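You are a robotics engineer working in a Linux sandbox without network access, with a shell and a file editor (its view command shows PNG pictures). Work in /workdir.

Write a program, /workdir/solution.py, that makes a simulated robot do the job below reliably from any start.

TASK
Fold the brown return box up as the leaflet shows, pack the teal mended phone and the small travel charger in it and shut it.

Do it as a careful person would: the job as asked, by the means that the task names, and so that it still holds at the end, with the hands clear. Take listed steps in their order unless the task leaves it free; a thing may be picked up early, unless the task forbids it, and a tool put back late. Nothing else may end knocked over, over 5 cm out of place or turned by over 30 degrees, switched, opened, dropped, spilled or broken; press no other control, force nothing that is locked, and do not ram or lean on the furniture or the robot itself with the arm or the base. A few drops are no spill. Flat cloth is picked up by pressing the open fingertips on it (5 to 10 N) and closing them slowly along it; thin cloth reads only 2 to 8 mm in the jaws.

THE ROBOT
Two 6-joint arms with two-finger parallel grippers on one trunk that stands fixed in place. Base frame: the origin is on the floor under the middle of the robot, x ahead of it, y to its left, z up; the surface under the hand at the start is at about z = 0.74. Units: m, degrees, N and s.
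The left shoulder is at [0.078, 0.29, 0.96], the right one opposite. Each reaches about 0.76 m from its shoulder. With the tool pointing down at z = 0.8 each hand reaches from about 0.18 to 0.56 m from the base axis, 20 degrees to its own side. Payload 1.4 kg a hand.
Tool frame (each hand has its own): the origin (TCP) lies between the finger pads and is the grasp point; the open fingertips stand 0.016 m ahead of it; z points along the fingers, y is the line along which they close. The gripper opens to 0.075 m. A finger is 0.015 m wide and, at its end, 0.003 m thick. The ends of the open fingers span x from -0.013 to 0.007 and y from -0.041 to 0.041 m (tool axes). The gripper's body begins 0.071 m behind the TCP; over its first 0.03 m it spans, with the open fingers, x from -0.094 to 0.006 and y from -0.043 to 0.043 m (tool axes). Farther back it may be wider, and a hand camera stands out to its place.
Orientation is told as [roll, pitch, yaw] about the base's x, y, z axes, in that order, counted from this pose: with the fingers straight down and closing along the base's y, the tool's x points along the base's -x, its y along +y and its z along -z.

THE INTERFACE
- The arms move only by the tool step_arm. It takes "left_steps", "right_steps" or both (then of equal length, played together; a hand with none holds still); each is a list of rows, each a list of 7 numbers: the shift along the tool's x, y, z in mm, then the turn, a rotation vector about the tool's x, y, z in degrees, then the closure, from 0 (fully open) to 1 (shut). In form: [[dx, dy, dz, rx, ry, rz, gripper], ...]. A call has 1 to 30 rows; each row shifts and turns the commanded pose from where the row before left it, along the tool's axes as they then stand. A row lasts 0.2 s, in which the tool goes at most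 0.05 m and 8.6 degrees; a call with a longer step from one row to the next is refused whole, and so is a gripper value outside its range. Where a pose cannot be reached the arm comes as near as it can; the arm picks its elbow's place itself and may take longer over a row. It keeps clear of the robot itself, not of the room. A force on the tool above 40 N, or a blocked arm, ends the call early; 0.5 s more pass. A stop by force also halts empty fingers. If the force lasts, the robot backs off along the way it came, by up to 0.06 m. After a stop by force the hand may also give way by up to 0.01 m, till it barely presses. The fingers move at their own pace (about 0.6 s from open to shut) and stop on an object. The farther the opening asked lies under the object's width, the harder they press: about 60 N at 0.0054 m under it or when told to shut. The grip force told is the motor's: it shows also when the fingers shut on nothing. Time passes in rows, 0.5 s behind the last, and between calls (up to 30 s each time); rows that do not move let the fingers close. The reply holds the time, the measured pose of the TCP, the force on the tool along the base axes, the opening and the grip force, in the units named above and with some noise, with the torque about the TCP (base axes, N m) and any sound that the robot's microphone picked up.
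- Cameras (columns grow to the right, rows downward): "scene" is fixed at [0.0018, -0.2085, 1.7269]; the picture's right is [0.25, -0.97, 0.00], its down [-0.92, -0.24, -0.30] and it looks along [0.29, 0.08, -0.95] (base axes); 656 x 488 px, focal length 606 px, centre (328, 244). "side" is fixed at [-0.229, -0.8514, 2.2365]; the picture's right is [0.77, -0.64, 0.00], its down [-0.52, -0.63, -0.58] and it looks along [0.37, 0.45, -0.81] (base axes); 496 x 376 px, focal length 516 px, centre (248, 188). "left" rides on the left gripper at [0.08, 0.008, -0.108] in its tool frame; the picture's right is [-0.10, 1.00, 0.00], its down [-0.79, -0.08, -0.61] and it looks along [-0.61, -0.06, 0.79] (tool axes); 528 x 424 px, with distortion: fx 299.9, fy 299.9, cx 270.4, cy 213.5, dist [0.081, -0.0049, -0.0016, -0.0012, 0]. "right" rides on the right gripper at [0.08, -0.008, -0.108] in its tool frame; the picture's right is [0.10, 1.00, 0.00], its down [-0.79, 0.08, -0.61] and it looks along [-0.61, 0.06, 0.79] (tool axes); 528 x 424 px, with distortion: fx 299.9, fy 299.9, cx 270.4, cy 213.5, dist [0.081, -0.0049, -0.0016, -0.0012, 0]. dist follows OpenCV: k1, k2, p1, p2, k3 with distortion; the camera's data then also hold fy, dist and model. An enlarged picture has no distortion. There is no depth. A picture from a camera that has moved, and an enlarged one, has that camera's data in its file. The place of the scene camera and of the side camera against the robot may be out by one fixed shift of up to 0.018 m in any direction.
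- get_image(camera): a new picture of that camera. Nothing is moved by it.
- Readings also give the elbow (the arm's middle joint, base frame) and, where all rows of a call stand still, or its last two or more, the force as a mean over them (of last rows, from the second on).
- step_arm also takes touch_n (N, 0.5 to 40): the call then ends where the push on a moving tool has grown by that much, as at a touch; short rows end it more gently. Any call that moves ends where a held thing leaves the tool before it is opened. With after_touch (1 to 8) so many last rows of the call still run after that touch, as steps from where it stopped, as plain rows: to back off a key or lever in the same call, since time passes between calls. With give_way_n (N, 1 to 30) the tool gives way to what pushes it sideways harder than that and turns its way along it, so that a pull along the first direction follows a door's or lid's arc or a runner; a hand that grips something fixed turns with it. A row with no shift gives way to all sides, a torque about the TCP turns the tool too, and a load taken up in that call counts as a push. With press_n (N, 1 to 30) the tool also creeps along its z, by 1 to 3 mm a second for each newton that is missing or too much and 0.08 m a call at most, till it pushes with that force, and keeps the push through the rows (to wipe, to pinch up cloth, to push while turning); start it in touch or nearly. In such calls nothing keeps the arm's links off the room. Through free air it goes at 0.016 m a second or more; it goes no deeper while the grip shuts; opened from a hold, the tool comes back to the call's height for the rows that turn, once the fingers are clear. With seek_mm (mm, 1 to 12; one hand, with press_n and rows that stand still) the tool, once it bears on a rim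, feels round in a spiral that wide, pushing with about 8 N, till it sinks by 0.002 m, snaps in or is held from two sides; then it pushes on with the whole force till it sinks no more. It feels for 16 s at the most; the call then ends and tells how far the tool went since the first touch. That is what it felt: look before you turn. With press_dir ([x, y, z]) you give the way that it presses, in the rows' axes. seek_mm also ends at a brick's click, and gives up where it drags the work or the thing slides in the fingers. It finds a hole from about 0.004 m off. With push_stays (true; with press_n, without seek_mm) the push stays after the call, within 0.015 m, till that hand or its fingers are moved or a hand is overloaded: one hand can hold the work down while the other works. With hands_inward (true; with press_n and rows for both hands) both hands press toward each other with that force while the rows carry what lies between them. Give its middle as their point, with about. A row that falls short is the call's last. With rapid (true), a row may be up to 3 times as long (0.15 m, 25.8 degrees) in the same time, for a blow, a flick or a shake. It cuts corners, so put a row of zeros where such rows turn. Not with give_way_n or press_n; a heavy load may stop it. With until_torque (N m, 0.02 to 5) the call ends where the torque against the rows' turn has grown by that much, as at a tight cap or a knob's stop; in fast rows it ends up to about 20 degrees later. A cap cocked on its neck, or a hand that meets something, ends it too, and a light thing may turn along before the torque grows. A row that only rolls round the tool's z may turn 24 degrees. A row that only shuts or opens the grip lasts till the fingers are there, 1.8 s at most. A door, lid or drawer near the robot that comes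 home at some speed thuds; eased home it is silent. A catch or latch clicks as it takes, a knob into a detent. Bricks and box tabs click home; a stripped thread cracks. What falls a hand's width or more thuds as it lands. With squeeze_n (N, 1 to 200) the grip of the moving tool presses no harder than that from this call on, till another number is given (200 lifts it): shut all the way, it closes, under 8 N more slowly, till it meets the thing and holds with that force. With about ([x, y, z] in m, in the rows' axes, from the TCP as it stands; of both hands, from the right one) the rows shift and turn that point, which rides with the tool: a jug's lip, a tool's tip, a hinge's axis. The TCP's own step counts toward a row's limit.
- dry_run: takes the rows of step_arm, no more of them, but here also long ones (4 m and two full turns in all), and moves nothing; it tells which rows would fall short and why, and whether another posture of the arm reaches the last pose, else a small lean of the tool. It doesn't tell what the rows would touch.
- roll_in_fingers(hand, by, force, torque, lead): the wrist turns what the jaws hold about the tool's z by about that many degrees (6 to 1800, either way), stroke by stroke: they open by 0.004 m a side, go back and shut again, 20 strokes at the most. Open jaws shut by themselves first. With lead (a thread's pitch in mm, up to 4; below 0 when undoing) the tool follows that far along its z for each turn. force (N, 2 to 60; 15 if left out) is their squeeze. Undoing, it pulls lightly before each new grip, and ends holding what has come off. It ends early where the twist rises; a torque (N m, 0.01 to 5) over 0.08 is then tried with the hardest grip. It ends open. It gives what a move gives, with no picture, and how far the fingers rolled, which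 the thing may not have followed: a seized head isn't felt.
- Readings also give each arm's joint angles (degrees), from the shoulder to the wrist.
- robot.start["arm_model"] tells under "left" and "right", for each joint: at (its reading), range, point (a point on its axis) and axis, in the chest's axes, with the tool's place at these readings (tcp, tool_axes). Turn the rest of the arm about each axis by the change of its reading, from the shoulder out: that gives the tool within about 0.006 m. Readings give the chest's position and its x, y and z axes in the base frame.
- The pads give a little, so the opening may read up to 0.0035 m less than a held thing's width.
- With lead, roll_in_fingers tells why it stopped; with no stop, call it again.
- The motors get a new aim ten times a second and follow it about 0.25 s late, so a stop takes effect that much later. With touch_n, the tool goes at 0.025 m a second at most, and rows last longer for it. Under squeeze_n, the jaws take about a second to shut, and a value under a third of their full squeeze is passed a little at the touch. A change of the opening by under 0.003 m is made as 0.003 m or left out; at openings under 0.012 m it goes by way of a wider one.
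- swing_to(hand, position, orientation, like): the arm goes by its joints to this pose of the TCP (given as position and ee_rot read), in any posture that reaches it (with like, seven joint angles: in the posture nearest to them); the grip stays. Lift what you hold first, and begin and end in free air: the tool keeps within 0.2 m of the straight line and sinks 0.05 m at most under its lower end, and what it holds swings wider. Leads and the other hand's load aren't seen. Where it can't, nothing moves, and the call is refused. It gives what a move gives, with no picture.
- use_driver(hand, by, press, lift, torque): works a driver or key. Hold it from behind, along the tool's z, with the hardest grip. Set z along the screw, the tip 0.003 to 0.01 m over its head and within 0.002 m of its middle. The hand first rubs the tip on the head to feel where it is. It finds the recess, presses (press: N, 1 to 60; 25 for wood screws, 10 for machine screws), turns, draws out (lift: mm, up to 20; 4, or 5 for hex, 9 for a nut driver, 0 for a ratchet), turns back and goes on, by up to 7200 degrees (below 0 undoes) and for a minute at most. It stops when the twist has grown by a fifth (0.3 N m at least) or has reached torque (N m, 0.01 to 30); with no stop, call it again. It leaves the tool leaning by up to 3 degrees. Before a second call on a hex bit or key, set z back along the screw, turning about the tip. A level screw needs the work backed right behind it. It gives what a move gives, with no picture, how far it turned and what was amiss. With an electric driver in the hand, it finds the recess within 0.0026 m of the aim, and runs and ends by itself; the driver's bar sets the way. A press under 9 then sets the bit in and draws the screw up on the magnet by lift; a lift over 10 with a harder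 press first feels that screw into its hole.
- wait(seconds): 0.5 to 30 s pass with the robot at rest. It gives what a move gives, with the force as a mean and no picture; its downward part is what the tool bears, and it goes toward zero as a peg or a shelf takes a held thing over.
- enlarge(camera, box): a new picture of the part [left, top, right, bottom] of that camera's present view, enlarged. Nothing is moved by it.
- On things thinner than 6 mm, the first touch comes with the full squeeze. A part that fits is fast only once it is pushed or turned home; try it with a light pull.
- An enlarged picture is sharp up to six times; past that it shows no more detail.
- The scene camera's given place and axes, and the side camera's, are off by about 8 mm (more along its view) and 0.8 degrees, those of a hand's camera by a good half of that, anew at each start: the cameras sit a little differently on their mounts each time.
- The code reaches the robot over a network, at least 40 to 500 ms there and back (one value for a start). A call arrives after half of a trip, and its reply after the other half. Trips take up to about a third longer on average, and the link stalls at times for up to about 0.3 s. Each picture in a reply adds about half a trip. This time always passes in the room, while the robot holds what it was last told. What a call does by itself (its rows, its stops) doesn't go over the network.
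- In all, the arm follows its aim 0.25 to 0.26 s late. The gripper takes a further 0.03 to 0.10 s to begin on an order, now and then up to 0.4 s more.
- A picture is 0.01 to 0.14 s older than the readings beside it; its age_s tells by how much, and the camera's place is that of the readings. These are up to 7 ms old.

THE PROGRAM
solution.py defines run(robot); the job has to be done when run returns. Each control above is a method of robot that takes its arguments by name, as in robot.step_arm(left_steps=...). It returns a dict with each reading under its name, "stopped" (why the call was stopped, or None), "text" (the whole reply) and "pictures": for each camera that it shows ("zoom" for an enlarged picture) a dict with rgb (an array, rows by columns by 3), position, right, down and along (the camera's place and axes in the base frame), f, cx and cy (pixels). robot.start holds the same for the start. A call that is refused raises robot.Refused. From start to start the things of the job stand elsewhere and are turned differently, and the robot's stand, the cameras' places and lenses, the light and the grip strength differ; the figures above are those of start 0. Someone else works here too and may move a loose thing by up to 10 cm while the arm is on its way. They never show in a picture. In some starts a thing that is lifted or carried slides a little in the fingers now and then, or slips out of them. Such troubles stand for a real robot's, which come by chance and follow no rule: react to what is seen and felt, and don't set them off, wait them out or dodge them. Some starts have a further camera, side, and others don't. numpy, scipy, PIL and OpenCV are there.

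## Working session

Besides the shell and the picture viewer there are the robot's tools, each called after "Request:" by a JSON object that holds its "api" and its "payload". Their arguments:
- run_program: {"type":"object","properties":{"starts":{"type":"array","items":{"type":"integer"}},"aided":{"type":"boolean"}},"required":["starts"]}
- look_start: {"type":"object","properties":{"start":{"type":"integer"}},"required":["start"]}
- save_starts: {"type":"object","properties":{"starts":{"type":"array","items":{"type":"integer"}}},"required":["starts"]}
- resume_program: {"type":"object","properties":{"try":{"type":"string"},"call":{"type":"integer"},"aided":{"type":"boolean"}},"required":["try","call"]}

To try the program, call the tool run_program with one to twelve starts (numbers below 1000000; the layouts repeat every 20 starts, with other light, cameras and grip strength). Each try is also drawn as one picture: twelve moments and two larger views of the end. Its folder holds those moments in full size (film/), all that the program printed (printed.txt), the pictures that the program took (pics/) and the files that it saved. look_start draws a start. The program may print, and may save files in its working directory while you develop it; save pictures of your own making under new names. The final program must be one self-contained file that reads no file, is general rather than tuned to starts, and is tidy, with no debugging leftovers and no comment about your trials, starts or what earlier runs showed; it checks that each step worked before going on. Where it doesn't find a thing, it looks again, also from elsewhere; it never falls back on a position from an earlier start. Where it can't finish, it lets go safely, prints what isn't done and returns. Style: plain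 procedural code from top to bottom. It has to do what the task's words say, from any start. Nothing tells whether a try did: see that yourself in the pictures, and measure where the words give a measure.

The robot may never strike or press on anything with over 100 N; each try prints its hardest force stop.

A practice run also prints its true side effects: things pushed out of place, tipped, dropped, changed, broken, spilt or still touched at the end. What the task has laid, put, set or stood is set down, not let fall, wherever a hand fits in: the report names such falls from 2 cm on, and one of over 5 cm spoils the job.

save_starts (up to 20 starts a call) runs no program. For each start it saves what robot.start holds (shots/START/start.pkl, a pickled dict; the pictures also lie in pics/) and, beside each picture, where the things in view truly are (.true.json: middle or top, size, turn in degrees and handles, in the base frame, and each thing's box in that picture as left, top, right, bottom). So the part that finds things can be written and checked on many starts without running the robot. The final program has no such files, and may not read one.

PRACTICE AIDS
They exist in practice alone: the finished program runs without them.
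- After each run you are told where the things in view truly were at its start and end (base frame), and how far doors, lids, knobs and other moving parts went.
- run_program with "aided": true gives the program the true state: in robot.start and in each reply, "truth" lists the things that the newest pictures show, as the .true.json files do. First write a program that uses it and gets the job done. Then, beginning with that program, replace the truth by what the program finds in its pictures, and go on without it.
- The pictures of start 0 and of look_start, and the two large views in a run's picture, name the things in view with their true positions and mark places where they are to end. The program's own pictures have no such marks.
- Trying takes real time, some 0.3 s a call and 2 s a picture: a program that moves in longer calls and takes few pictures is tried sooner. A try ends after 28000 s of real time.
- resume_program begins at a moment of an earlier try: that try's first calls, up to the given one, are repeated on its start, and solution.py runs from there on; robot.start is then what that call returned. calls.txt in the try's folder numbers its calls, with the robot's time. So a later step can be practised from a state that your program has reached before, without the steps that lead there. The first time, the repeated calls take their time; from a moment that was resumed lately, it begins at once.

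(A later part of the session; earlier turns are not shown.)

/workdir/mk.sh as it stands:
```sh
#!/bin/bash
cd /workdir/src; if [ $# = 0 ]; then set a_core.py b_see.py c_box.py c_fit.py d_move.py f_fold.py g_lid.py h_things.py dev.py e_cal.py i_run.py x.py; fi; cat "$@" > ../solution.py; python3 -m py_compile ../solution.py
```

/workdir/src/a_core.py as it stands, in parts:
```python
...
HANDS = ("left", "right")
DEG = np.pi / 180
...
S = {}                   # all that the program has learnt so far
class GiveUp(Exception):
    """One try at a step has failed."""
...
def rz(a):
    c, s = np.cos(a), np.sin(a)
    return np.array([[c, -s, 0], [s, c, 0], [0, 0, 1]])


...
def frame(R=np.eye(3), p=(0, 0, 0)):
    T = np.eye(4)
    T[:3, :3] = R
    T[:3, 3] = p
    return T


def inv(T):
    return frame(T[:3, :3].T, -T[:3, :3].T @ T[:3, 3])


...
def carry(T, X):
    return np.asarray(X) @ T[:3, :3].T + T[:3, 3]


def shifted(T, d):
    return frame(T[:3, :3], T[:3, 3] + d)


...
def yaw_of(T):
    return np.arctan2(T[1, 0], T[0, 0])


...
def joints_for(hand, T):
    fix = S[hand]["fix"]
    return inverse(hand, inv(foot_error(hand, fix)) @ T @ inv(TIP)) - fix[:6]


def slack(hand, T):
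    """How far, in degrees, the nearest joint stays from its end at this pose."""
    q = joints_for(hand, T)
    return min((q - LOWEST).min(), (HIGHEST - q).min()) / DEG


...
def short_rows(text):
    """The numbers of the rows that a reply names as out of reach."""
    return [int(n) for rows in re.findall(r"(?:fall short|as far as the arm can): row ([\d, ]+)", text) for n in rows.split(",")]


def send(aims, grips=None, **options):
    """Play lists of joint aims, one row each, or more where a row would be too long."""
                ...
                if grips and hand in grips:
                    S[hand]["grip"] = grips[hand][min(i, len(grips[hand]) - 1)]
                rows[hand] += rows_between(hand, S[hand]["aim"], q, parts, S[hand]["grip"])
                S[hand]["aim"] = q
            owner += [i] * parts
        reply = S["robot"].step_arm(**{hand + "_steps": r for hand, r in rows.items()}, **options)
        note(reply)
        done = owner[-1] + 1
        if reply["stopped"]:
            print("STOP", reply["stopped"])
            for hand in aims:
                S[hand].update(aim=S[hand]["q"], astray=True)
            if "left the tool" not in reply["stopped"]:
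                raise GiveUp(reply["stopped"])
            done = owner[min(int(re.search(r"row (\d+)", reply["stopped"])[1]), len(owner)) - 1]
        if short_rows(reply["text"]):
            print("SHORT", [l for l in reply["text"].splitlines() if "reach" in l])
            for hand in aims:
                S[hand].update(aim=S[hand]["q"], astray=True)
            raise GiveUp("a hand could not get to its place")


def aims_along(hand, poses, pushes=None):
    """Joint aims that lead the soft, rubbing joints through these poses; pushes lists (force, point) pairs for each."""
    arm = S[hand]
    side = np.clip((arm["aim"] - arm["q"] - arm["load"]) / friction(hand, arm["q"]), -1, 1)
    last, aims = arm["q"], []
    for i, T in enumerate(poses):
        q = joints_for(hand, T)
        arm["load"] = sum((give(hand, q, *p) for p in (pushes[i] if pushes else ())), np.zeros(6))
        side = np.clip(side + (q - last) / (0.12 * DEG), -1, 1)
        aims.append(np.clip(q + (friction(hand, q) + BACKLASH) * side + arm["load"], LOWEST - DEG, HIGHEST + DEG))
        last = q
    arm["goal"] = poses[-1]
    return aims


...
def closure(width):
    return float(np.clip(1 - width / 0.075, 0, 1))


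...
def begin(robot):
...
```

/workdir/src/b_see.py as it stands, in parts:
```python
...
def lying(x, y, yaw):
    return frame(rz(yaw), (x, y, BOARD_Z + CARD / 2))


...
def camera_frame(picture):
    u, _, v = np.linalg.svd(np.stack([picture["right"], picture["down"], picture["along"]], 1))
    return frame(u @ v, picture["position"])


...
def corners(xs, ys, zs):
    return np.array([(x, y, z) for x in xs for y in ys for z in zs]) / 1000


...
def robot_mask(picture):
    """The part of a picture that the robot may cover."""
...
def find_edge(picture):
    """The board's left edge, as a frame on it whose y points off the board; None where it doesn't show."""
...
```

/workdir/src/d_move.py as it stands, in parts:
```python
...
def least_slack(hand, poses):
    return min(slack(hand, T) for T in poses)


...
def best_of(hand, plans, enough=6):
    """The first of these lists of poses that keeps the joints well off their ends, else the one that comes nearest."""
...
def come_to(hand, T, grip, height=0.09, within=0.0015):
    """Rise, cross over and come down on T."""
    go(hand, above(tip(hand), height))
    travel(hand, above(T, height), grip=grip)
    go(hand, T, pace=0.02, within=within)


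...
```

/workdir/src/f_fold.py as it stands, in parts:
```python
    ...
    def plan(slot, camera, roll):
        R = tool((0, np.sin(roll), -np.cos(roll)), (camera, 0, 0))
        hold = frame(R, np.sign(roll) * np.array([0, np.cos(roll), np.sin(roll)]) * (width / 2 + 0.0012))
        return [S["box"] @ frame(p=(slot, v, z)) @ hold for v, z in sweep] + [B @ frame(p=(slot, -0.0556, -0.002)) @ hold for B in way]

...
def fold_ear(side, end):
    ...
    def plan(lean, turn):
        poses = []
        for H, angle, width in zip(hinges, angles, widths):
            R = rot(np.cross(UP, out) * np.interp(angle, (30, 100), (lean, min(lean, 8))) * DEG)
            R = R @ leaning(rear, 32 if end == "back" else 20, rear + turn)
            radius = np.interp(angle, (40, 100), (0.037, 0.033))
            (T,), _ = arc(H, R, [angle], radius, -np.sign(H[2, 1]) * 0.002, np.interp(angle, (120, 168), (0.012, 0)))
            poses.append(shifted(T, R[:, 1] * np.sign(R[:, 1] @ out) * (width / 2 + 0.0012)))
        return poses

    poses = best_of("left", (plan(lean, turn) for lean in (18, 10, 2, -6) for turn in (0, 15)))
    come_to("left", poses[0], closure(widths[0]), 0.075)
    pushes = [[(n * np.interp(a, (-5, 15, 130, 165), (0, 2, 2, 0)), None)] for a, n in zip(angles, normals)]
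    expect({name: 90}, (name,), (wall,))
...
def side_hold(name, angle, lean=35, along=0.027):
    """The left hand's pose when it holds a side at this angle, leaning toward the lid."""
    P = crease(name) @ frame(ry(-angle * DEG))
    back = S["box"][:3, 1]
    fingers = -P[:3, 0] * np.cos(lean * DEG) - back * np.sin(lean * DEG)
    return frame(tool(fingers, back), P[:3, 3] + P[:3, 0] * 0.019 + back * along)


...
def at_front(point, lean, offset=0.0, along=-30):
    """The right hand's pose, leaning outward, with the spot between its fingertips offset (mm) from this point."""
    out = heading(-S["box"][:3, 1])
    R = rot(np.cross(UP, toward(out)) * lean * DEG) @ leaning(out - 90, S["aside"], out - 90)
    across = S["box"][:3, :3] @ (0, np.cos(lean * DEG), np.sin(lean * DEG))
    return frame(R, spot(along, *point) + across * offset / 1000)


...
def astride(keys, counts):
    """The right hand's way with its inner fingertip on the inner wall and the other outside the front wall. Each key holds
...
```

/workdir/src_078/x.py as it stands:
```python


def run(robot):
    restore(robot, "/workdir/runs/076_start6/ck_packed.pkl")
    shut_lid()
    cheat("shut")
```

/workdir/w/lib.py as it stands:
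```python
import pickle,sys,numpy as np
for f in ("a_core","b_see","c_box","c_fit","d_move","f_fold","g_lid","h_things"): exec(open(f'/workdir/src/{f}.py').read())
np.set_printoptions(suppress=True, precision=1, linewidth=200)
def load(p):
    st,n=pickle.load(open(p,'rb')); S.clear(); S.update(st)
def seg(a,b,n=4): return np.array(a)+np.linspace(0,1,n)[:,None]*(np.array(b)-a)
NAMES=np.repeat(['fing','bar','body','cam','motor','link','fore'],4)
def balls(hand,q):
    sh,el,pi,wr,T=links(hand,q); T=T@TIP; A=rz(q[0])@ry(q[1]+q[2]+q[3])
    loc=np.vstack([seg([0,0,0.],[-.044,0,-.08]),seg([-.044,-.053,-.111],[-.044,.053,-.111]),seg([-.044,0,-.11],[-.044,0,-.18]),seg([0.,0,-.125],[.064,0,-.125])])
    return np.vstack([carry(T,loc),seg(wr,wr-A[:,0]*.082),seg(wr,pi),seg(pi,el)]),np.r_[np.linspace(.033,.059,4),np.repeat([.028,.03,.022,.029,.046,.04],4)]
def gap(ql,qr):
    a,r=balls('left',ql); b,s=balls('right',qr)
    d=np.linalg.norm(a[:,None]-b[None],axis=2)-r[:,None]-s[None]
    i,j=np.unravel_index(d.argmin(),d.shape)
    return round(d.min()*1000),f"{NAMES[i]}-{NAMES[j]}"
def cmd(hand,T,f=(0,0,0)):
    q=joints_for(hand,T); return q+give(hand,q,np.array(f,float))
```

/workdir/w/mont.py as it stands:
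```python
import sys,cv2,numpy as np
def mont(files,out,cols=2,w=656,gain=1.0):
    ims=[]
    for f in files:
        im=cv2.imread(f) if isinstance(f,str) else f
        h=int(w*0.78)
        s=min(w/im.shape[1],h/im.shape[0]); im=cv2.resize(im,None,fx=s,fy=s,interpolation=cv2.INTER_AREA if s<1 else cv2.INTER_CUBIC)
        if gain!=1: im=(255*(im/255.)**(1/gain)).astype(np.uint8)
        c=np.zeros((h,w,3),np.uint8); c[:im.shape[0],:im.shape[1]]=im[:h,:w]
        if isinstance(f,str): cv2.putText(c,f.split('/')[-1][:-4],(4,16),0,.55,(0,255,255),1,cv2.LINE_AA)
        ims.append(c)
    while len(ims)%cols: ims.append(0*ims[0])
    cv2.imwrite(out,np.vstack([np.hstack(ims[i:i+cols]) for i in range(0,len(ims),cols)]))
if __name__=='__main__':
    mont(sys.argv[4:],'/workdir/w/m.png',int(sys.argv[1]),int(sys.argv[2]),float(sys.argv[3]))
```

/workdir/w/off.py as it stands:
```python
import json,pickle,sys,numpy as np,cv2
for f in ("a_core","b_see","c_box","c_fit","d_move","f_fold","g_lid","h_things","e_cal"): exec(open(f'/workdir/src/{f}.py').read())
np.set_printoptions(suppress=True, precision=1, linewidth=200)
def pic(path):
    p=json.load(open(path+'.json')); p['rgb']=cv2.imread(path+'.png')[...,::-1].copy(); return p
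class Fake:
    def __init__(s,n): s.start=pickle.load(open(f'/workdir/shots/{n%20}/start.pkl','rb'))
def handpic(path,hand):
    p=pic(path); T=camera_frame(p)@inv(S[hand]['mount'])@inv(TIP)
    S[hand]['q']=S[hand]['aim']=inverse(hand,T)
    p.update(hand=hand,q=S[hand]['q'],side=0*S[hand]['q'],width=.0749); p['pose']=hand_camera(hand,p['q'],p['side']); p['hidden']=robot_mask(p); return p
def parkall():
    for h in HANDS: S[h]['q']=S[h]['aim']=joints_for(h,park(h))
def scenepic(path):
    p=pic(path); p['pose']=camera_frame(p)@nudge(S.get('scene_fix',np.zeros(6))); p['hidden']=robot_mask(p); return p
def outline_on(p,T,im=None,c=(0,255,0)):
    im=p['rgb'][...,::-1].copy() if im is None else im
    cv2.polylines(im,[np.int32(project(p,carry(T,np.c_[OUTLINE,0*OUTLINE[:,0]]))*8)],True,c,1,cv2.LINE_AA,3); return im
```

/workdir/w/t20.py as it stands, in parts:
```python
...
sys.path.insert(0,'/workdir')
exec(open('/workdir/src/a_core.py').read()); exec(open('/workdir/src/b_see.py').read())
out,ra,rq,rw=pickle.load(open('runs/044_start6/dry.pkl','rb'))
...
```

Request:
{"api": "resume_program", "payload": {"try": "080_start6", "call": 144, "aided": true}}

```text
start 6: the program ran to its end; ended at 466 s after 165 calls; force stops 0; side effects: none; picture: runs/083_start6/film.png
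truly, at the start (base frame, m): brown return box middle [0.405, 0.143, 0.747], turned -92.0 degrees; teal mended phone middle [0.484, -0.181, 0.754], turned -107.0 degrees; brown return box inside top [0.407, 0.143, 0.749], turned -92.0 degrees; small travel charger middle [0.29, -0.237, 0.757], turned 96.0 degrees; brown return box left front ear middle [0.327, 0.247, 0.747], turned to -0.0 degrees (shut 90.0, open 0.0); brown return box left side middle [0.409, 0.244, 0.747], turned to -0.0 degrees (shut 90.0, open 0.0); brown return box inner wall middle [0.278, 0.148, 0.747], turned to 0.0 degrees (shut 90.0, open 0.0); brown return box left back ear middle [0.489, 0.241, 0.747], turned to 0.0 degrees (shut 90.0, open 0.0); brown return box wall top middle [0.301, 0.147, 0.747], turned to 0.0 degrees (shut 90.0, open 0.0); brown return box front wall middle [0.324, 0.146, 0.747], turned to -0.0 degrees (shut 90.0, open 0.0)
truly, at the end (base frame, m): brown return box middle [0.379, 0.15, 0.748], turned 7.0 degrees; teal mended phone middle [0.484, -0.18, 0.754], turned -107.0 degrees; brown return box inside top [0.379, 0.152, 0.749], turned 7.0 degrees; small travel charger middle [0.29, -0.236, 0.757], turned 96.0 degrees; brown return box lid flap middle [0.353, 0.377, 0.744], turned to -0.0 degrees (shut 90.0, open 0.0); brown return box left lid wing middle [0.27, 0.298, 0.746], turned to 1.0 degrees (shut 90.0, open 0.0); brown return box lid middle [0.361, 0.306, 0.746], turned to -0.8 degrees (shut 90.0, open 0.0); brown return box left back ear middle [0.305, 0.199, 0.774], turned to 92.7 degrees (shut 90.0, open 0.0); brown return box back wall middle [0.37, 0.231, 0.747], turned to -0.6 degrees (shut 90.0, open 0.0); brown return box right lid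 wing middle [0.451, 0.32, 0.746], turned to 0.0 degrees (shut 90.0, open 0.0); brown return box left side middle [0.291, 0.14, 0.766], turned to 68.3 degrees (shut 90.0, open 0.0); brown return box right back ear middle [0.454, 0.217, 0.777], turned to 90.9 degrees (shut 90.0, open 0.0); brown return box left front ear middle [0.32, 0.086, 0.775], turned to 93.0 degrees (shut 90.0, open 0.0); brown return box right side middle [0.475, 0.161, 0.76], turned to 39.9 degrees (shut 90.0, open 0.0)
truly, parts that move: brown return box left front ear turns from 90 (shut) to 0 (open) degrees: -0 at the start, -1.2 to 170.1 on the way, 93 at the end; brown return box left side turns from 90 (shut) to 0 (open) degrees: -0 at the start, -0 to 89.9 on the way, 68.3 at the end; brown return box inner wall turns from 90 (shut) to 0 (open) degrees: 0 at the start, 0 to 1.2 on the way, 0.2 at the end; brown return box left back ear turns from 90 (shut) to 0 (open) degrees: 0 at the start, -1.2 to 169.3 on the way, 92.7 at the end; brown return box wall top turns from 90 (shut) to 0 (open) degrees: 0 at the start, -0.2 to 0.4 on the way, -0.1 at the end; brown return box front wall turns from 90 (shut) to 0 (open) degrees: -0 at the start, -2.1 to 1.3 on the way, -0.1 at the end; brown return box left lid wing turns from 90 (shut) to 0 (open) degrees: 1.1 at the start, 1 to 1.1 on the way, 1 at the end; brown return box back wall turns from 90 (shut) to 0 (open) degrees: 0 at the start, -1.1 to 0 on the way, -0.6 at the end
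162 move the box: m98/100 at 393,148,3 err -1,0,0
left back ear peak ltip [-78.3  28.1  19.1] w 10.8 F [-0.3  1.   0.8] box [0.388, 0.144, 0.747] 3.0 tilt 0 | LbkE 169, Lside 88, Rside 67 
right back ear peak ltip [81.4 31.3 17.4] w 10.4 F [-1.2  0.2  0.7] box [0.388, 0.145, 0.747] 3.0 tilt 0 | RbkE 168, Rside 81, RfrE -5, Lside 71, LbkE 93 
left front ear peak ltip [-78.9 -27.1  19.5] w 10.4 F [ 0.4 -1.8 -1.3] box [0.388, 0.146, 0.747] 3.0 tilt 0 | LfrE 170, Lside 80, LbkE 93, Rside 68, RbkE 91 
Could not ears this time: something is in the way of the left hand
265 ears: m97/100 at 395,150,3 err -1,-0,0 LfrE 91(93) LbkE 92(93) RbkE 91(91)
right front ear peak ltip [ 80.5 -35.4  19.3] w 10.4 F [ 0.5 -0.2  0.2] box [0.379, 0.15, 0.747] 7.0 tilt 0 | Rside 75, RbkE 91, LfrE 93, Lside 68, LbkE 93 
309 ears: m98/100 at 387,154,7 err -0,0,0 Rside 42(40)
NOT DONE: could not ears
```

```bash
cd /workdir; python3 w/mont.py 3 500 1.2 runs/083_start6/p_0265_0_ears.png runs/083_start6/p_*right_front_ear_peak.png runs/083_start6/p_0309_0_ears.png; tail -5 runs/083_start6/calls.txt; grep -n -A3 -B12 "^25[0-9] " runs/083_start6/calls.txt | head -5
```

```text
305 456.7 s step_arm
306 460.4 s step_arm
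307 462.0 s step_arm
308 465.7 s step_arm
309 465.8 s enlarge
238-238 362.6 s step_arm
239-239 363.4 s step_arm
240-240 364.8 s step_arm
241-241 365.6 s step_arm
242-242 366.4 s step_arm
```

View /workdir/w/m.png

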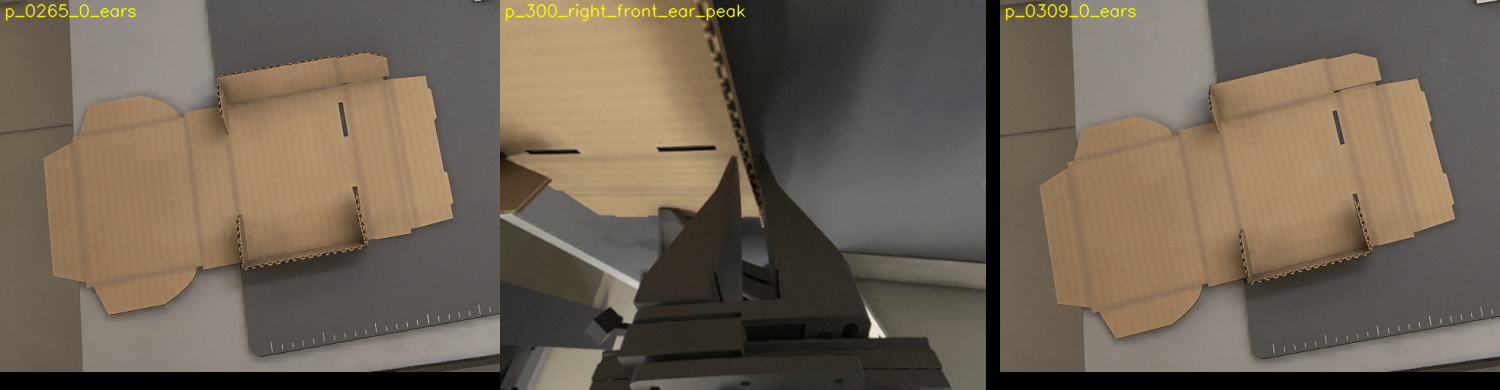

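```bash
cd /workdir; python3 - <<'E'
p='src/f_fold.py'; s=open(p).read()
s=s.replace('''        return poses

    poses = best_of("left", (plan(lean, turn) for lean in (18, 10, 2, -6) for turn in (0, 15)))
    come_to("left", poses[0], closure(widths[0]), 0.075)
''','''        return [shifted(poses[0], normals[0] * (-0.014, -0.014, 0))] + poses

    start, *poses = best_of("left", (plan(lean, turn) for lean in (18, 10, 2, -6) for turn in (0, 15)))
    come_to("left", start, closure(widths[0]), 0.075, 0.003)
''')
open(p,'w').write(s)
E
./mk.sh
```

```text
(no output)
```

Request:
{"api": "resume_program", "payload": {"try": "080_start6", "call": 144, "aided": true}}

```text
start 6: the program ran to its end; ended at 564 s after 228 calls; force stops 0; side effects: none; picture: runs/084_start6/film.png
truly, at the start (base frame, m): brown return box middle [0.405, 0.143, 0.747], turned -92.0 degrees; teal mended phone middle [0.484, -0.181, 0.754], turned -107.0 degrees; brown return box inside top [0.407, 0.143, 0.749], turned -92.0 degrees; small travel charger middle [0.29, -0.237, 0.757], turned 96.0 degrees; brown return box left front ear middle [0.327, 0.247, 0.747], turned to -0.0 degrees (shut 90.0, open 0.0); brown return box left side middle [0.409, 0.244, 0.747], turned to -0.0 degrees (shut 90.0, open 0.0); brown return box inner wall middle [0.278, 0.148, 0.747], turned to 0.0 degrees (shut 90.0, open 0.0); brown return box left back ear middle [0.489, 0.241, 0.747], turned to 0.0 degrees (shut 90.0, open 0.0); brown return box wall top middle [0.301, 0.147, 0.747], turned to 0.0 degrees (shut 90.0, open 0.0); brown return box front wall middle [0.324, 0.146, 0.747], turned to -0.0 degrees (shut 90.0, open 0.0)
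truly, at the end (base frame, m): brown return box middle [0.333, 0.181, 0.748], turned -5.0 degrees; teal mended phone middle [0.484, -0.18, 0.754], turned -107.0 degrees; brown return box inside top [0.333, 0.183, 0.75], turned -5.0 degrees; small travel charger middle [0.29, -0.236, 0.757], turned 96.0 degrees; brown return box left lid wing middle [0.255, 0.347, 0.742], turned to 1.0 degrees (shut 90.0, open 0.0); brown return box lid flap middle [0.351, 0.409, 0.74], turned to -0.0 degrees (shut 90.0, open 0.0); brown return box lid middle [0.346, 0.338, 0.743], turned to -0.1 degrees (shut 90.0, open 0.0); brown return box left back ear middle [0.272, 0.244, 0.772], turned to 92.6 degrees (shut 90.0, open 0.0); brown return box back wall middle [0.34, 0.262, 0.746], turned to -0.3 degrees (shut 90.0, open 0.0); brown return box left side middle [0.246, 0.188, 0.767], turned to 72.1 degrees (shut 90.0, open 0.0); brown return box right lid wing middle [0.437, 0.333, 0.743], turned to 0.0 degrees (shut 90.0, open 0.0); brown return box right back ear middle [0.405, 0.231, 0.773], turned to 100.0 degrees (shut 90.0, open 0.0); brown return box left front ear middle [0.264, 0.13, 0.776], turned to 93.6 degrees (shut 90.0, open 0.0); brown return box right side middle [0.421, 0.175, 0.767], turned to 68.8 degrees (shut 90.0, open 0.0); brown return box inner wall middle [0.326, 0.098, 0.808], turned to 27.2 degrees (shut 90.0, open 0.0); brown return box front wall middle [0.327, 0.109, 0.767], turned to 54.1 degrees (shut 90.0, open 0.0)
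truly, parts that move: brown return box left front ear turns from 90 (shut) to 0 (open) degrees: -0 at the start, -1.2 to 168.9 on the way, 93.6 at the end; brown return box left side turns from 90 (shut) to 0 (open) degrees: -0 at the start, -0 to 90.5 on the way, 72.1 at the end; brown return box inner wall turns from 90 (shut) to 0 (open) degrees: 0 at the start, 0 to 49.8 on the way, 27.2 at the end; brown return box left back ear turns from 90 (shut) to 0 (open) degrees: 0 at the start, -1.2 to 170.3 on the way, 92.6 at the end; brown return box wall top turns from 90 (shut) to 0 (open) degrees: 0 at the start, -0.2 to 31 on the way, 13.4 at the end; brown return box front wall turns from 90 (shut) to 0 (open) degrees: -0 at the start, -1.3 to 94.2 on the way, 54.1 at the end; brown return box left lid wing turns from 90 (shut) to 0 (open) degrees: 1.1 at the start, 1 to 1.1 on the way, 1 at the end; brown return box back wall turns from 90 (shut) to 0 (open) degrees: 0 at the start, -0.7 to 1.7 on the way, -0.3 at the end
162 move the box: m98/100 at 394,147,2 err -2,0,-0
left back ear peak ltip [-79.9  29.7  18.7] w 10.4 F [-0.9  1.2  0.2] box [0.388, 0.143, 0.747] 2.0 tilt 0 | LbkE 170, Lside 83, Rside 67 
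   not clear left 6
STOP stopped in row 3 (left hand): the held thing left the tool; the commanded pose is now the measured one
STOP stopped in row 1 (left hand): the held thing left the tool; the commanded pose is now the measured one
right back ear peak ltip [70.8 24.  20.2] w 10.2 F [-1.2  0.2  0. ] box [0.377, 0.128, 0.748] 9.0 tilt 1 | RbkE 172, Rside 72, Lside 71, LbkE 93 
Could not ears this time: something is in the way of the right hand
SHORT ['right hand out of reach, approached as far as the arm can: row 2 (row 2: joint 4 at its end (1 is at the shoulder); short by 0.011 m and 3.0 degrees)']
239 ears: m98/100 at 385,131,10 err -0,0,1 LbkE 91(93) RbkE 100(100)
left front ear peak ltip [-79.6 -32.2  20.4] w 10.5 F [ 1.5 -2.7 -1.5] box [0.377, 0.127, 0.748] 9.0 tilt 0 | LfrE 169, Lside 83, LbkE 93, Rside 64, RbkE 100 
right front ear peak ltip [ 79.5 -26.5  22.3] w 9.1 F [ 0.5 -0.2  0.7] box [0.377, 0.128, 0.747] 9.0 tilt 0 | RfrE 167, Rside 86, RbkE 100, LfrE 94, Lside 70, LbkE 93 
297 ears: m98/100 at 385,132,10 err -0,0,1 LfrE 92 RfrE 93
311 move the box: m98/100 at 340,141,3 err -1,-0,1
   not clear left 6
   not clear left 6
SHORT ["left hand out of reach, approached as far as the arm can: row 2 (row 2: the arm would meet the robot's body; short by 0.005 m and 0.0 degrees)"]
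Could not front this time: a hand could not get to its place
372 front: m97/100 at 341,184,-4 err -0,-1,1 TILT 2 fr 56(54) top 28 inner 0(27!)
NOT DONE: could not front
```

```bash
cd /workdir; cat > w/t33.py <<'E'
exec(open('/workdir/w/off.py').read())
import glob
for n in range(20):
    th={}
    for f in glob.glob(f'/workdir/shots/{n}/pics/*.true.json'):
        for t in json.load(open(f))['things']: th[t['name']]=t
    begin(Fake(n)); p=dict(Fake(n).start['pictures']['scene']); p['pose']=camera_frame(p); p['hidden']=robot_mask(p)
    b=th['brown return box']; S['box']=lying(*b['centre'][:2],b['yaw']*DEG); E=find_edge(p)
    out=f"{n:2d} edge {E[1,3]*1000:.0f} {yaw_of(E)/DEG:3.0f} box {b['centre'][0]*1000:.0f},{b['centre'][1]*1000:.0f},{b['yaw']:.0f}"
    for k in ('teal mended phone','small travel charger'):
        if k not in th: continue
        t=th[k]; X=carry(frame(rz(t['yaw']*DEG),t['centre']),corners((-500,500),(-500,500),(0,))*t['size'])
        out+=f" | {k[-5:]} x {X[:,0].min()*1000:.0f}-{X[:,0].max()*1000:.0f} ymax {X[:,1].max()*1000:.0f} in {-carry(inv(E),X)[:,1].max()*1000:.0f}"
    if 'leaflet' in th: out+=f" | leaf {th['leaflet']['centre']} {th['leaflet'].get('size')} {th['leaflet']['yaw']}"
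    print(out)
E
python3 w/t33.py; ls runs/084_start6/film; grep -n "^2[0-2][0-9]" runs/084_start6/calls.txt | tr '\n' ';'
```

```text
 0 edge 184  -3 box 461,104,41 | phone x 444-492 ymax -133 in 311 | arger x 217-285 ymax -148 in 341
 1 edge 246   0 box 468,180,-55 | phone x 412-532 ymax -187 in 433 | arger x 383-449 ymax -87 in 332
 2 edge 325  -0 box 510,247,135 | phone x 412-532 ymax -102 in 426 | arger x 376-446 ymax -18 in 343
 3 edge 244  -0 box 360,168,-36 | phone x 321-443 ymax -176 in 420 | arger x 409-453 ymax -88 in 331 | leaf [0.618, -0.245, 0.879] [0.42, 0.193, 0.265] -90.0
 4 edge 229  -1 box 497,166,90 | phone x 430-550 ymax -121 in 349 | arger x 269-325 ymax -79 in 309
 5 edge 356   2 box 481,249,134 | phone x 467-583 ymax 19 in 343 | arger x 285-325 ymax -61 in 414
 6 edge 217   3 box 405,143,-92 | phone x 446-522 ymax -121 in 342 | arger x 271-309 ymax -204 in 417
 7 edge 300  -2 box 507,180,7 | phone x 496-586 ymax -102 in 397 | arger x 380-442 ymax -48 in 348
 8 edge 211  -0 box 536,140,144 | phone x 577-629 ymax -166 in 377 | arger x 365-419 ymax -186 in 397
 9 edge 211  -1 box 395,147,-123 | phone x 425-485 ymax -212 in 422 | arger x 324-394 ymax -201 in 412
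10 edge 352  -0 box 372,291,-90 | phone x 436-490 ymax -27 in 378 | arger x 328-374 ymax 26 in 326
11 edge 306  -2 box 503,169,-93 | phone x 465-555 ymax -98 in 399 | arger x 385-425 ymax -73 in 380
12 edge 345   1 box 494,263,-73 | phone x 399-501 ymax -4 in 349 | arger x 279-343 ymax -100 in 444
13 edge 177   1 box 463,85,119 | phone x 212-258 ymax -186 in 358 | arger x 298-336 ymax -222 in 396 | leaf [0.619, -0.296, 0.879] [0.42, 0.193, 0.265] -89.0
14 edge 186   5 box 516,102,113 | phone x 439-531 ymax -232 in 424 | arger x 295-365 ymax -141 in 321
15 edge 167  -1 box 448,102,-93 | phone x 405-469 ymax -111 in 277 | arger x 321-391 ymax -170 in 338 | leaf [0.612, -0.294, 0.879] [0.42, 0.193, 0.265] -90.0
16 edge 155  -1 box 427,83,-48 | phone x 243-363 ymax -189 in 345 | arger x 279-343 ymax -306 in 463 | leaf [0.634, -0.353, 0.879] [0.42, 0.193, 0.265] -91.0
17 edge 234   0 box 465,187,-169 | phone x 460-578 ymax -122 in 357 | arger x 357-425 ymax -154 in 388
18 edge 165   6 box 426,84,-26 | phone x 402-522 ymax -274 in 438 | arger x 405-475 ymax -185 in 350
19 edge 323  -5 box 487,169,-20 | phone x 482-576 ymax -97 in 407 | arger x 458-528 ymax -22 in 338
00_230s.png
01_255s.png
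02_269s.png
03_300s.png
04_316s.png
05_355s.png
06_374s.png
07_416s.png
08_438s.png
09_488s.png
10_514s.png
11_564s.png
200:200 313.8 s step_arm;201:201 315.0 s step_arm;202:202 316.4 s step_arm;203:203 317.6 s step_arm;204:204 318.9 s step_arm;205:205 320.1 s step_arm;206:206 321.3 s step_arm;207:207 322.5 s step_arm;208:208 323.8 s step_arm;209:209 325.0 s step_arm;210:210 326.2 s step_arm;211:211 327.6 s step_arm;212:212 329.9 s step_arm;213:213 330.7 s step_arm;214:214 331.8 s step_arm;215:215 332.6 s step_arm;216:216 332.7 s get_image;217:217 336.3 s step_arm;218:218 337.9 s step_arm;219:219 339.5 s step_arm;220:220 343.2 s step_arm;221:221 343.3 s dry_run;222:222 345.0 s step_arm;223:223 348.1 s step_arm;224:224 351.3 s step_arm;225:225 352.3 s step_arm;226:226 353.8 s step_arm;227:227 355.4 s step_arm;228:228 356.4 s step_arm;229:229 357.5 s step_arm;
```

View /workdir/runs/084_start6/film.png

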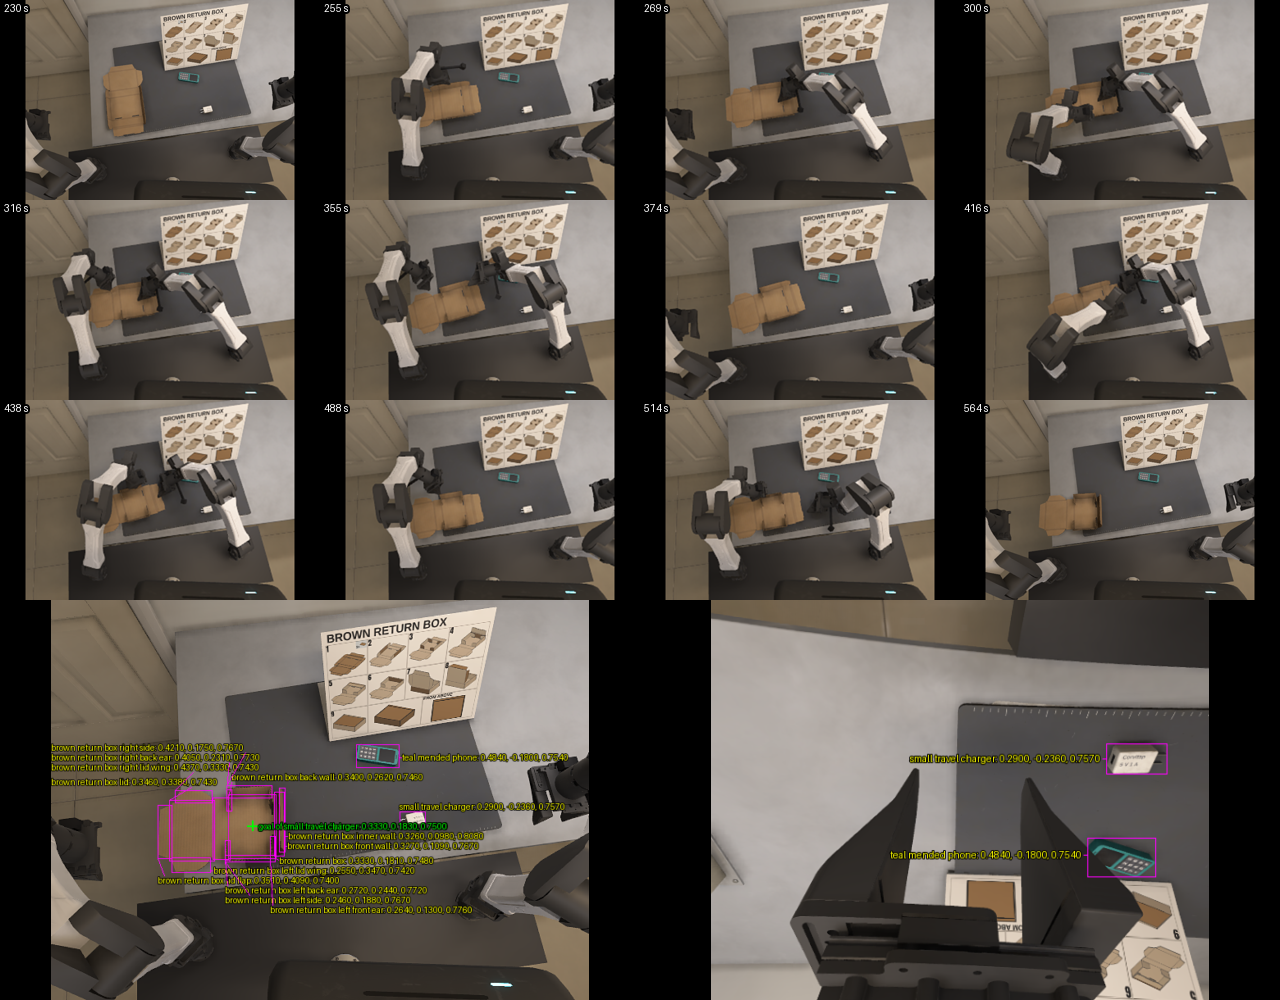

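```bash
cd /workdir; python3 - <<'E'
p='src/a_core.py'; s=open(p).read()
a=s.index('        if reply["stopped"]:'); b=s.index('def aims_along(')
s=s[:a]+'''        if reply["stopped"]:
            print("STOP", reply["stopped"][:70], reply["left_wrist_force"], reply["right_wrist_force"])
            others = {hand: [S[hand]["aim"]] * 3 for hand in HANDS if hand not in aims and S[hand]["load"].any()}
            for hand in HANDS:
                S[hand].update(aim=S[hand]["q"], astray=True)
            if "left the tool" not in reply["stopped"]:
                for hand in HANDS:
                    S[hand]["load"] = np.zeros(6)
                raise GiveUp(reply["stopped"])
            if others:
                send(others)
            done = owner[min(int(re.search(r"row (\\d+)", reply["stopped"])[1]), len(owner)) - 1]
        elif short_rows(reply["text"]):
            print("SHORT", [l[:5] + l[58:] for l in reply["text"].splitlines() if "reach" in l])
            for hand in aims:
                S[hand].update(aim=S[hand]["q"] + S[hand]["load"], astray=True)
            if max(map(float, re.findall(r"short by ([\\d.]+) m", reply["text"])), default=1) > 0.012:
                raise GiveUp("a hand could not get to its place")


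'''+s[b:]
open(p,'w').write(s)
E
cat > w/t34.py <<'E'
exec(open('/workdir/w/lib.py').read())
load('/workdir/runs/084_start6/ck_ears.pkl')
for x in (.345,.36,.375,.39):
  for y in (.07,.12,.16,.2,.24):
    S['box']=lying(x,y,0); row=[]
    for aside in (7.5,15,22.5,30):
        S['aside']=aside
        ps=[at_front((-170,5),52)]+astride([(8, 0, 0, 22, 52, 0, 1, 2), (48, 0, 0, 19, 50, 0, 2.5, 2), (80, 3, 3, 18, 42, 44, 3, 0.5),(91, 10, 8, 17, 36, 44, 5, -1), (91, 58, 10, 18, 14, 44, 3, -8)], (2,2,2,2))[0]+[at_front((-58,12),0)]
        row.append((round(least_slack('right',ps)),round(joints_for('right',ps[-1])[2]/DEG)))
    print(x,y,row,'L hold',round(slack('left',side_hold('right side',80))),round(slack('left',side_hold('right side',74))))
E
python3 w/t34.py
```

```text
0.345 0.07 [(24, 94), (16, 101), (9, 108), (3, 114)] L hold 45 34
0.345 0.12 [(25, 80), (18, 87), (12, 94), (7, 100)] L hold 41 31
0.345 0.16 [(28, 65), (21, 74), (16, 81), (11, 87)] L hold 35 27
0.345 0.2 [(19, 43), (26, 56), (21, 65), (17, 72)] L hold 28 23
0.345 0.24 [(-8, 14), (-8, 14), (18, 40), (24, 51)] L hold 21 18
0.36 0.07 [(28, 91), (20, 98), (12, 105), (6, 111)] L hold 42 31
0.36 0.12 [(29, 76), (21, 84), (15, 92), (10, 98)] L hold 38 27
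0.36 0.16 [(27, 61), (25, 70), (19, 78), (14, 85)] L hold 34 24
0.36 0.2 [(14, 36), (26, 51), (24, 61), (20, 70)] L hold 28 20
0.36 0.24 [(-8, 14), (-8, 14), (12, 34), (26, 48)] L hold 21 15
0.375 0.07 [(32, 87), (23, 95), (16, 103), (9, 109)] L hold 38 27
0.375 0.12 [(33, 72), (25, 81), (18, 89), (13, 95)] L hold 35 24
0.375 0.16 [(25, 55), (28, 66), (22, 75), (17, 83)] L hold 31 21
0.375 0.2 [(-2, 20), (23, 45), (27, 58), (22, 67)] L hold 27 17
0.375 0.24 [(-8, 14), (-8, 14), (0, 22), (21, 43)] L hold 21 12
0.39 0.07 [(35, 83), (27, 92), (19, 100), (13, 107)] L hold 35 23
0.39 0.12 [(31, 67), (29, 77), (22, 86), (16, 93)] L hold 32 20
0.39 0.16 [(22, 49), (32, 62), (25, 72), (20, 80)] L hold 28 17
0.39 0.2 [(-8, 14), (16, 38), (30, 53), (25, 63)] L hold 24 13
0.39 0.24 [(-8, 14), (-8, 14), (-8, 14), (16, 38)] L hold 20 9
```

```bash
cd /workdir && ls && wc -l src/*.py && cat mk.sh && cat src/x.py && cat src/i_run.py
```

```text
__pycache__
mk.sh
pics
runs
shots
solution.py
src
src_078
start0
w
  383 src/a_core.py
  366 src/b_see.py
   39 src/c_box.py
  156 src/c_fit.py
  179 src/d_move.py
  138 src/dev.py
   68 src/e_cal.py
  375 src/f_fold.py
  127 src/g_lid.py
  124 src/h_things.py
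   89 src/i_run.py
    6 src/x.py
 2050 total
#!/bin/bash
cd /workdir/src; if [ $# = 0 ]; then set a_core.py b_see.py c_box.py c_fit.py d_move.py f_fold.py g_lid.py h_things.py dev.py e_cal.py i_run.py x.py; fi; cat "$@" > ../solution.py; python3 -m py_compile ../solution.py


def run(robot):
    restore(robot, "/workdir/runs/080_start6/ck_second.pkl")
    S["peeks"] = ["peak", "capped", "sloped", "squeezed", "press"]
    job("ears")


# ---------------------------------------------------------------- the job

def bent(name, least):
    return lambda: S["angles"][name] >= least


def first_side():
    goal = side_station(0.075)
    until("lay the blank by the board's edge", lambda: is_by_edge(goal), lambda: drag_by_slot(goal), 4)
    raise_first_side()


def is_by_edge(goal):
    off = inv(goal) @ S["box"]
    return abs(off[0, 3]) < 0.024 and abs(off[1, 3]) < 0.035 and abs(yaw_of(off)) < 13 * DEG


def second_side():
    bring_box(side_station(0.045))
    raise_second_side()


def front_station():
    return station(0, 0.345, max(0.072, S["edge"][1, 3] - 0.2))


def ears():
    bring_box(station(0, 0.39, max(0.072, S["edge"][1, 3] - 0.17)), 0.02, 8)
    fold_ears()


def front():
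    bring_box(front_station(), 0.015, 5)
    fold_front()


def back():
    bring_box(station(0, 0.345, max(0.175, S["edge"][1, 3] - 0.14)), 0.015, 6)
    raise_back()


def flap():
    bring_box(station(0, 0.345, max(0.18, S["edge"][1, 3] - 0.14)), 0.02, 10)
    crease_flat("flap", "left", 0, 0.023, (0, -12, -24), 143)


def wing(side):
    bring_box(station(86, 0.455, max(0.13, S["edge"][1, 3] - 0.14)), 0.018, 8)
    if side == "left":
        crease_flat("left wing", "right", 0.008, 0.022, (0, 12, 24), 174)
    else:
        crease_flat("right wing", "left", 0.008, 0.022, (0, 12, -12), 174)


def packing(name):
    bring_box(lid_station(), 0.02, 8)
    pack(name)
    S[name] = locate(name)


def lid():
    bring_box(lid_station(), 0.02, 8)
    shut_lid()


STEPS = [
    ("first", lambda: max(S["angles"]["left side"], S["angles"]["right side"]) > 52, first_side),
    ("second", lambda: min(S["angles"]["left side"], S["angles"]["right side"]) > 52, second_side),
    ("ears", lambda: not open_ears(), ears),
    ("front", bent("front", 84), front),
    ("back", bent("back", 25), back),
    ("flap", bent("flap", 55), flap),
    ("left wing", bent("left wing", 70), lambda: wing("left")),
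    ("right wing", bent("right wing", 70), lambda: wing("right")),
    ("phone", lambda: "phone" in S and is_packed("phone"), lambda: packing("phone")),
    ("charger", lambda: "charger" in S and is_packed("charger"), lambda: packing("charger")),
    ("lid", bent("lid", 80), lid)]


def job(first=None, last=None, tries=2):
    names = [s[0] for s in STEPS]
    try:
        for what, done, step in STEPS[names.index(first) if first else 0:names.index(last) + 1 if last else None]:
            until(what, done, step, tries if what != "front" else 1)
            ckpt(what.replace(" ", "_"))
    except Unfinished as trouble:
        print("NOT DONE:", trouble)
```

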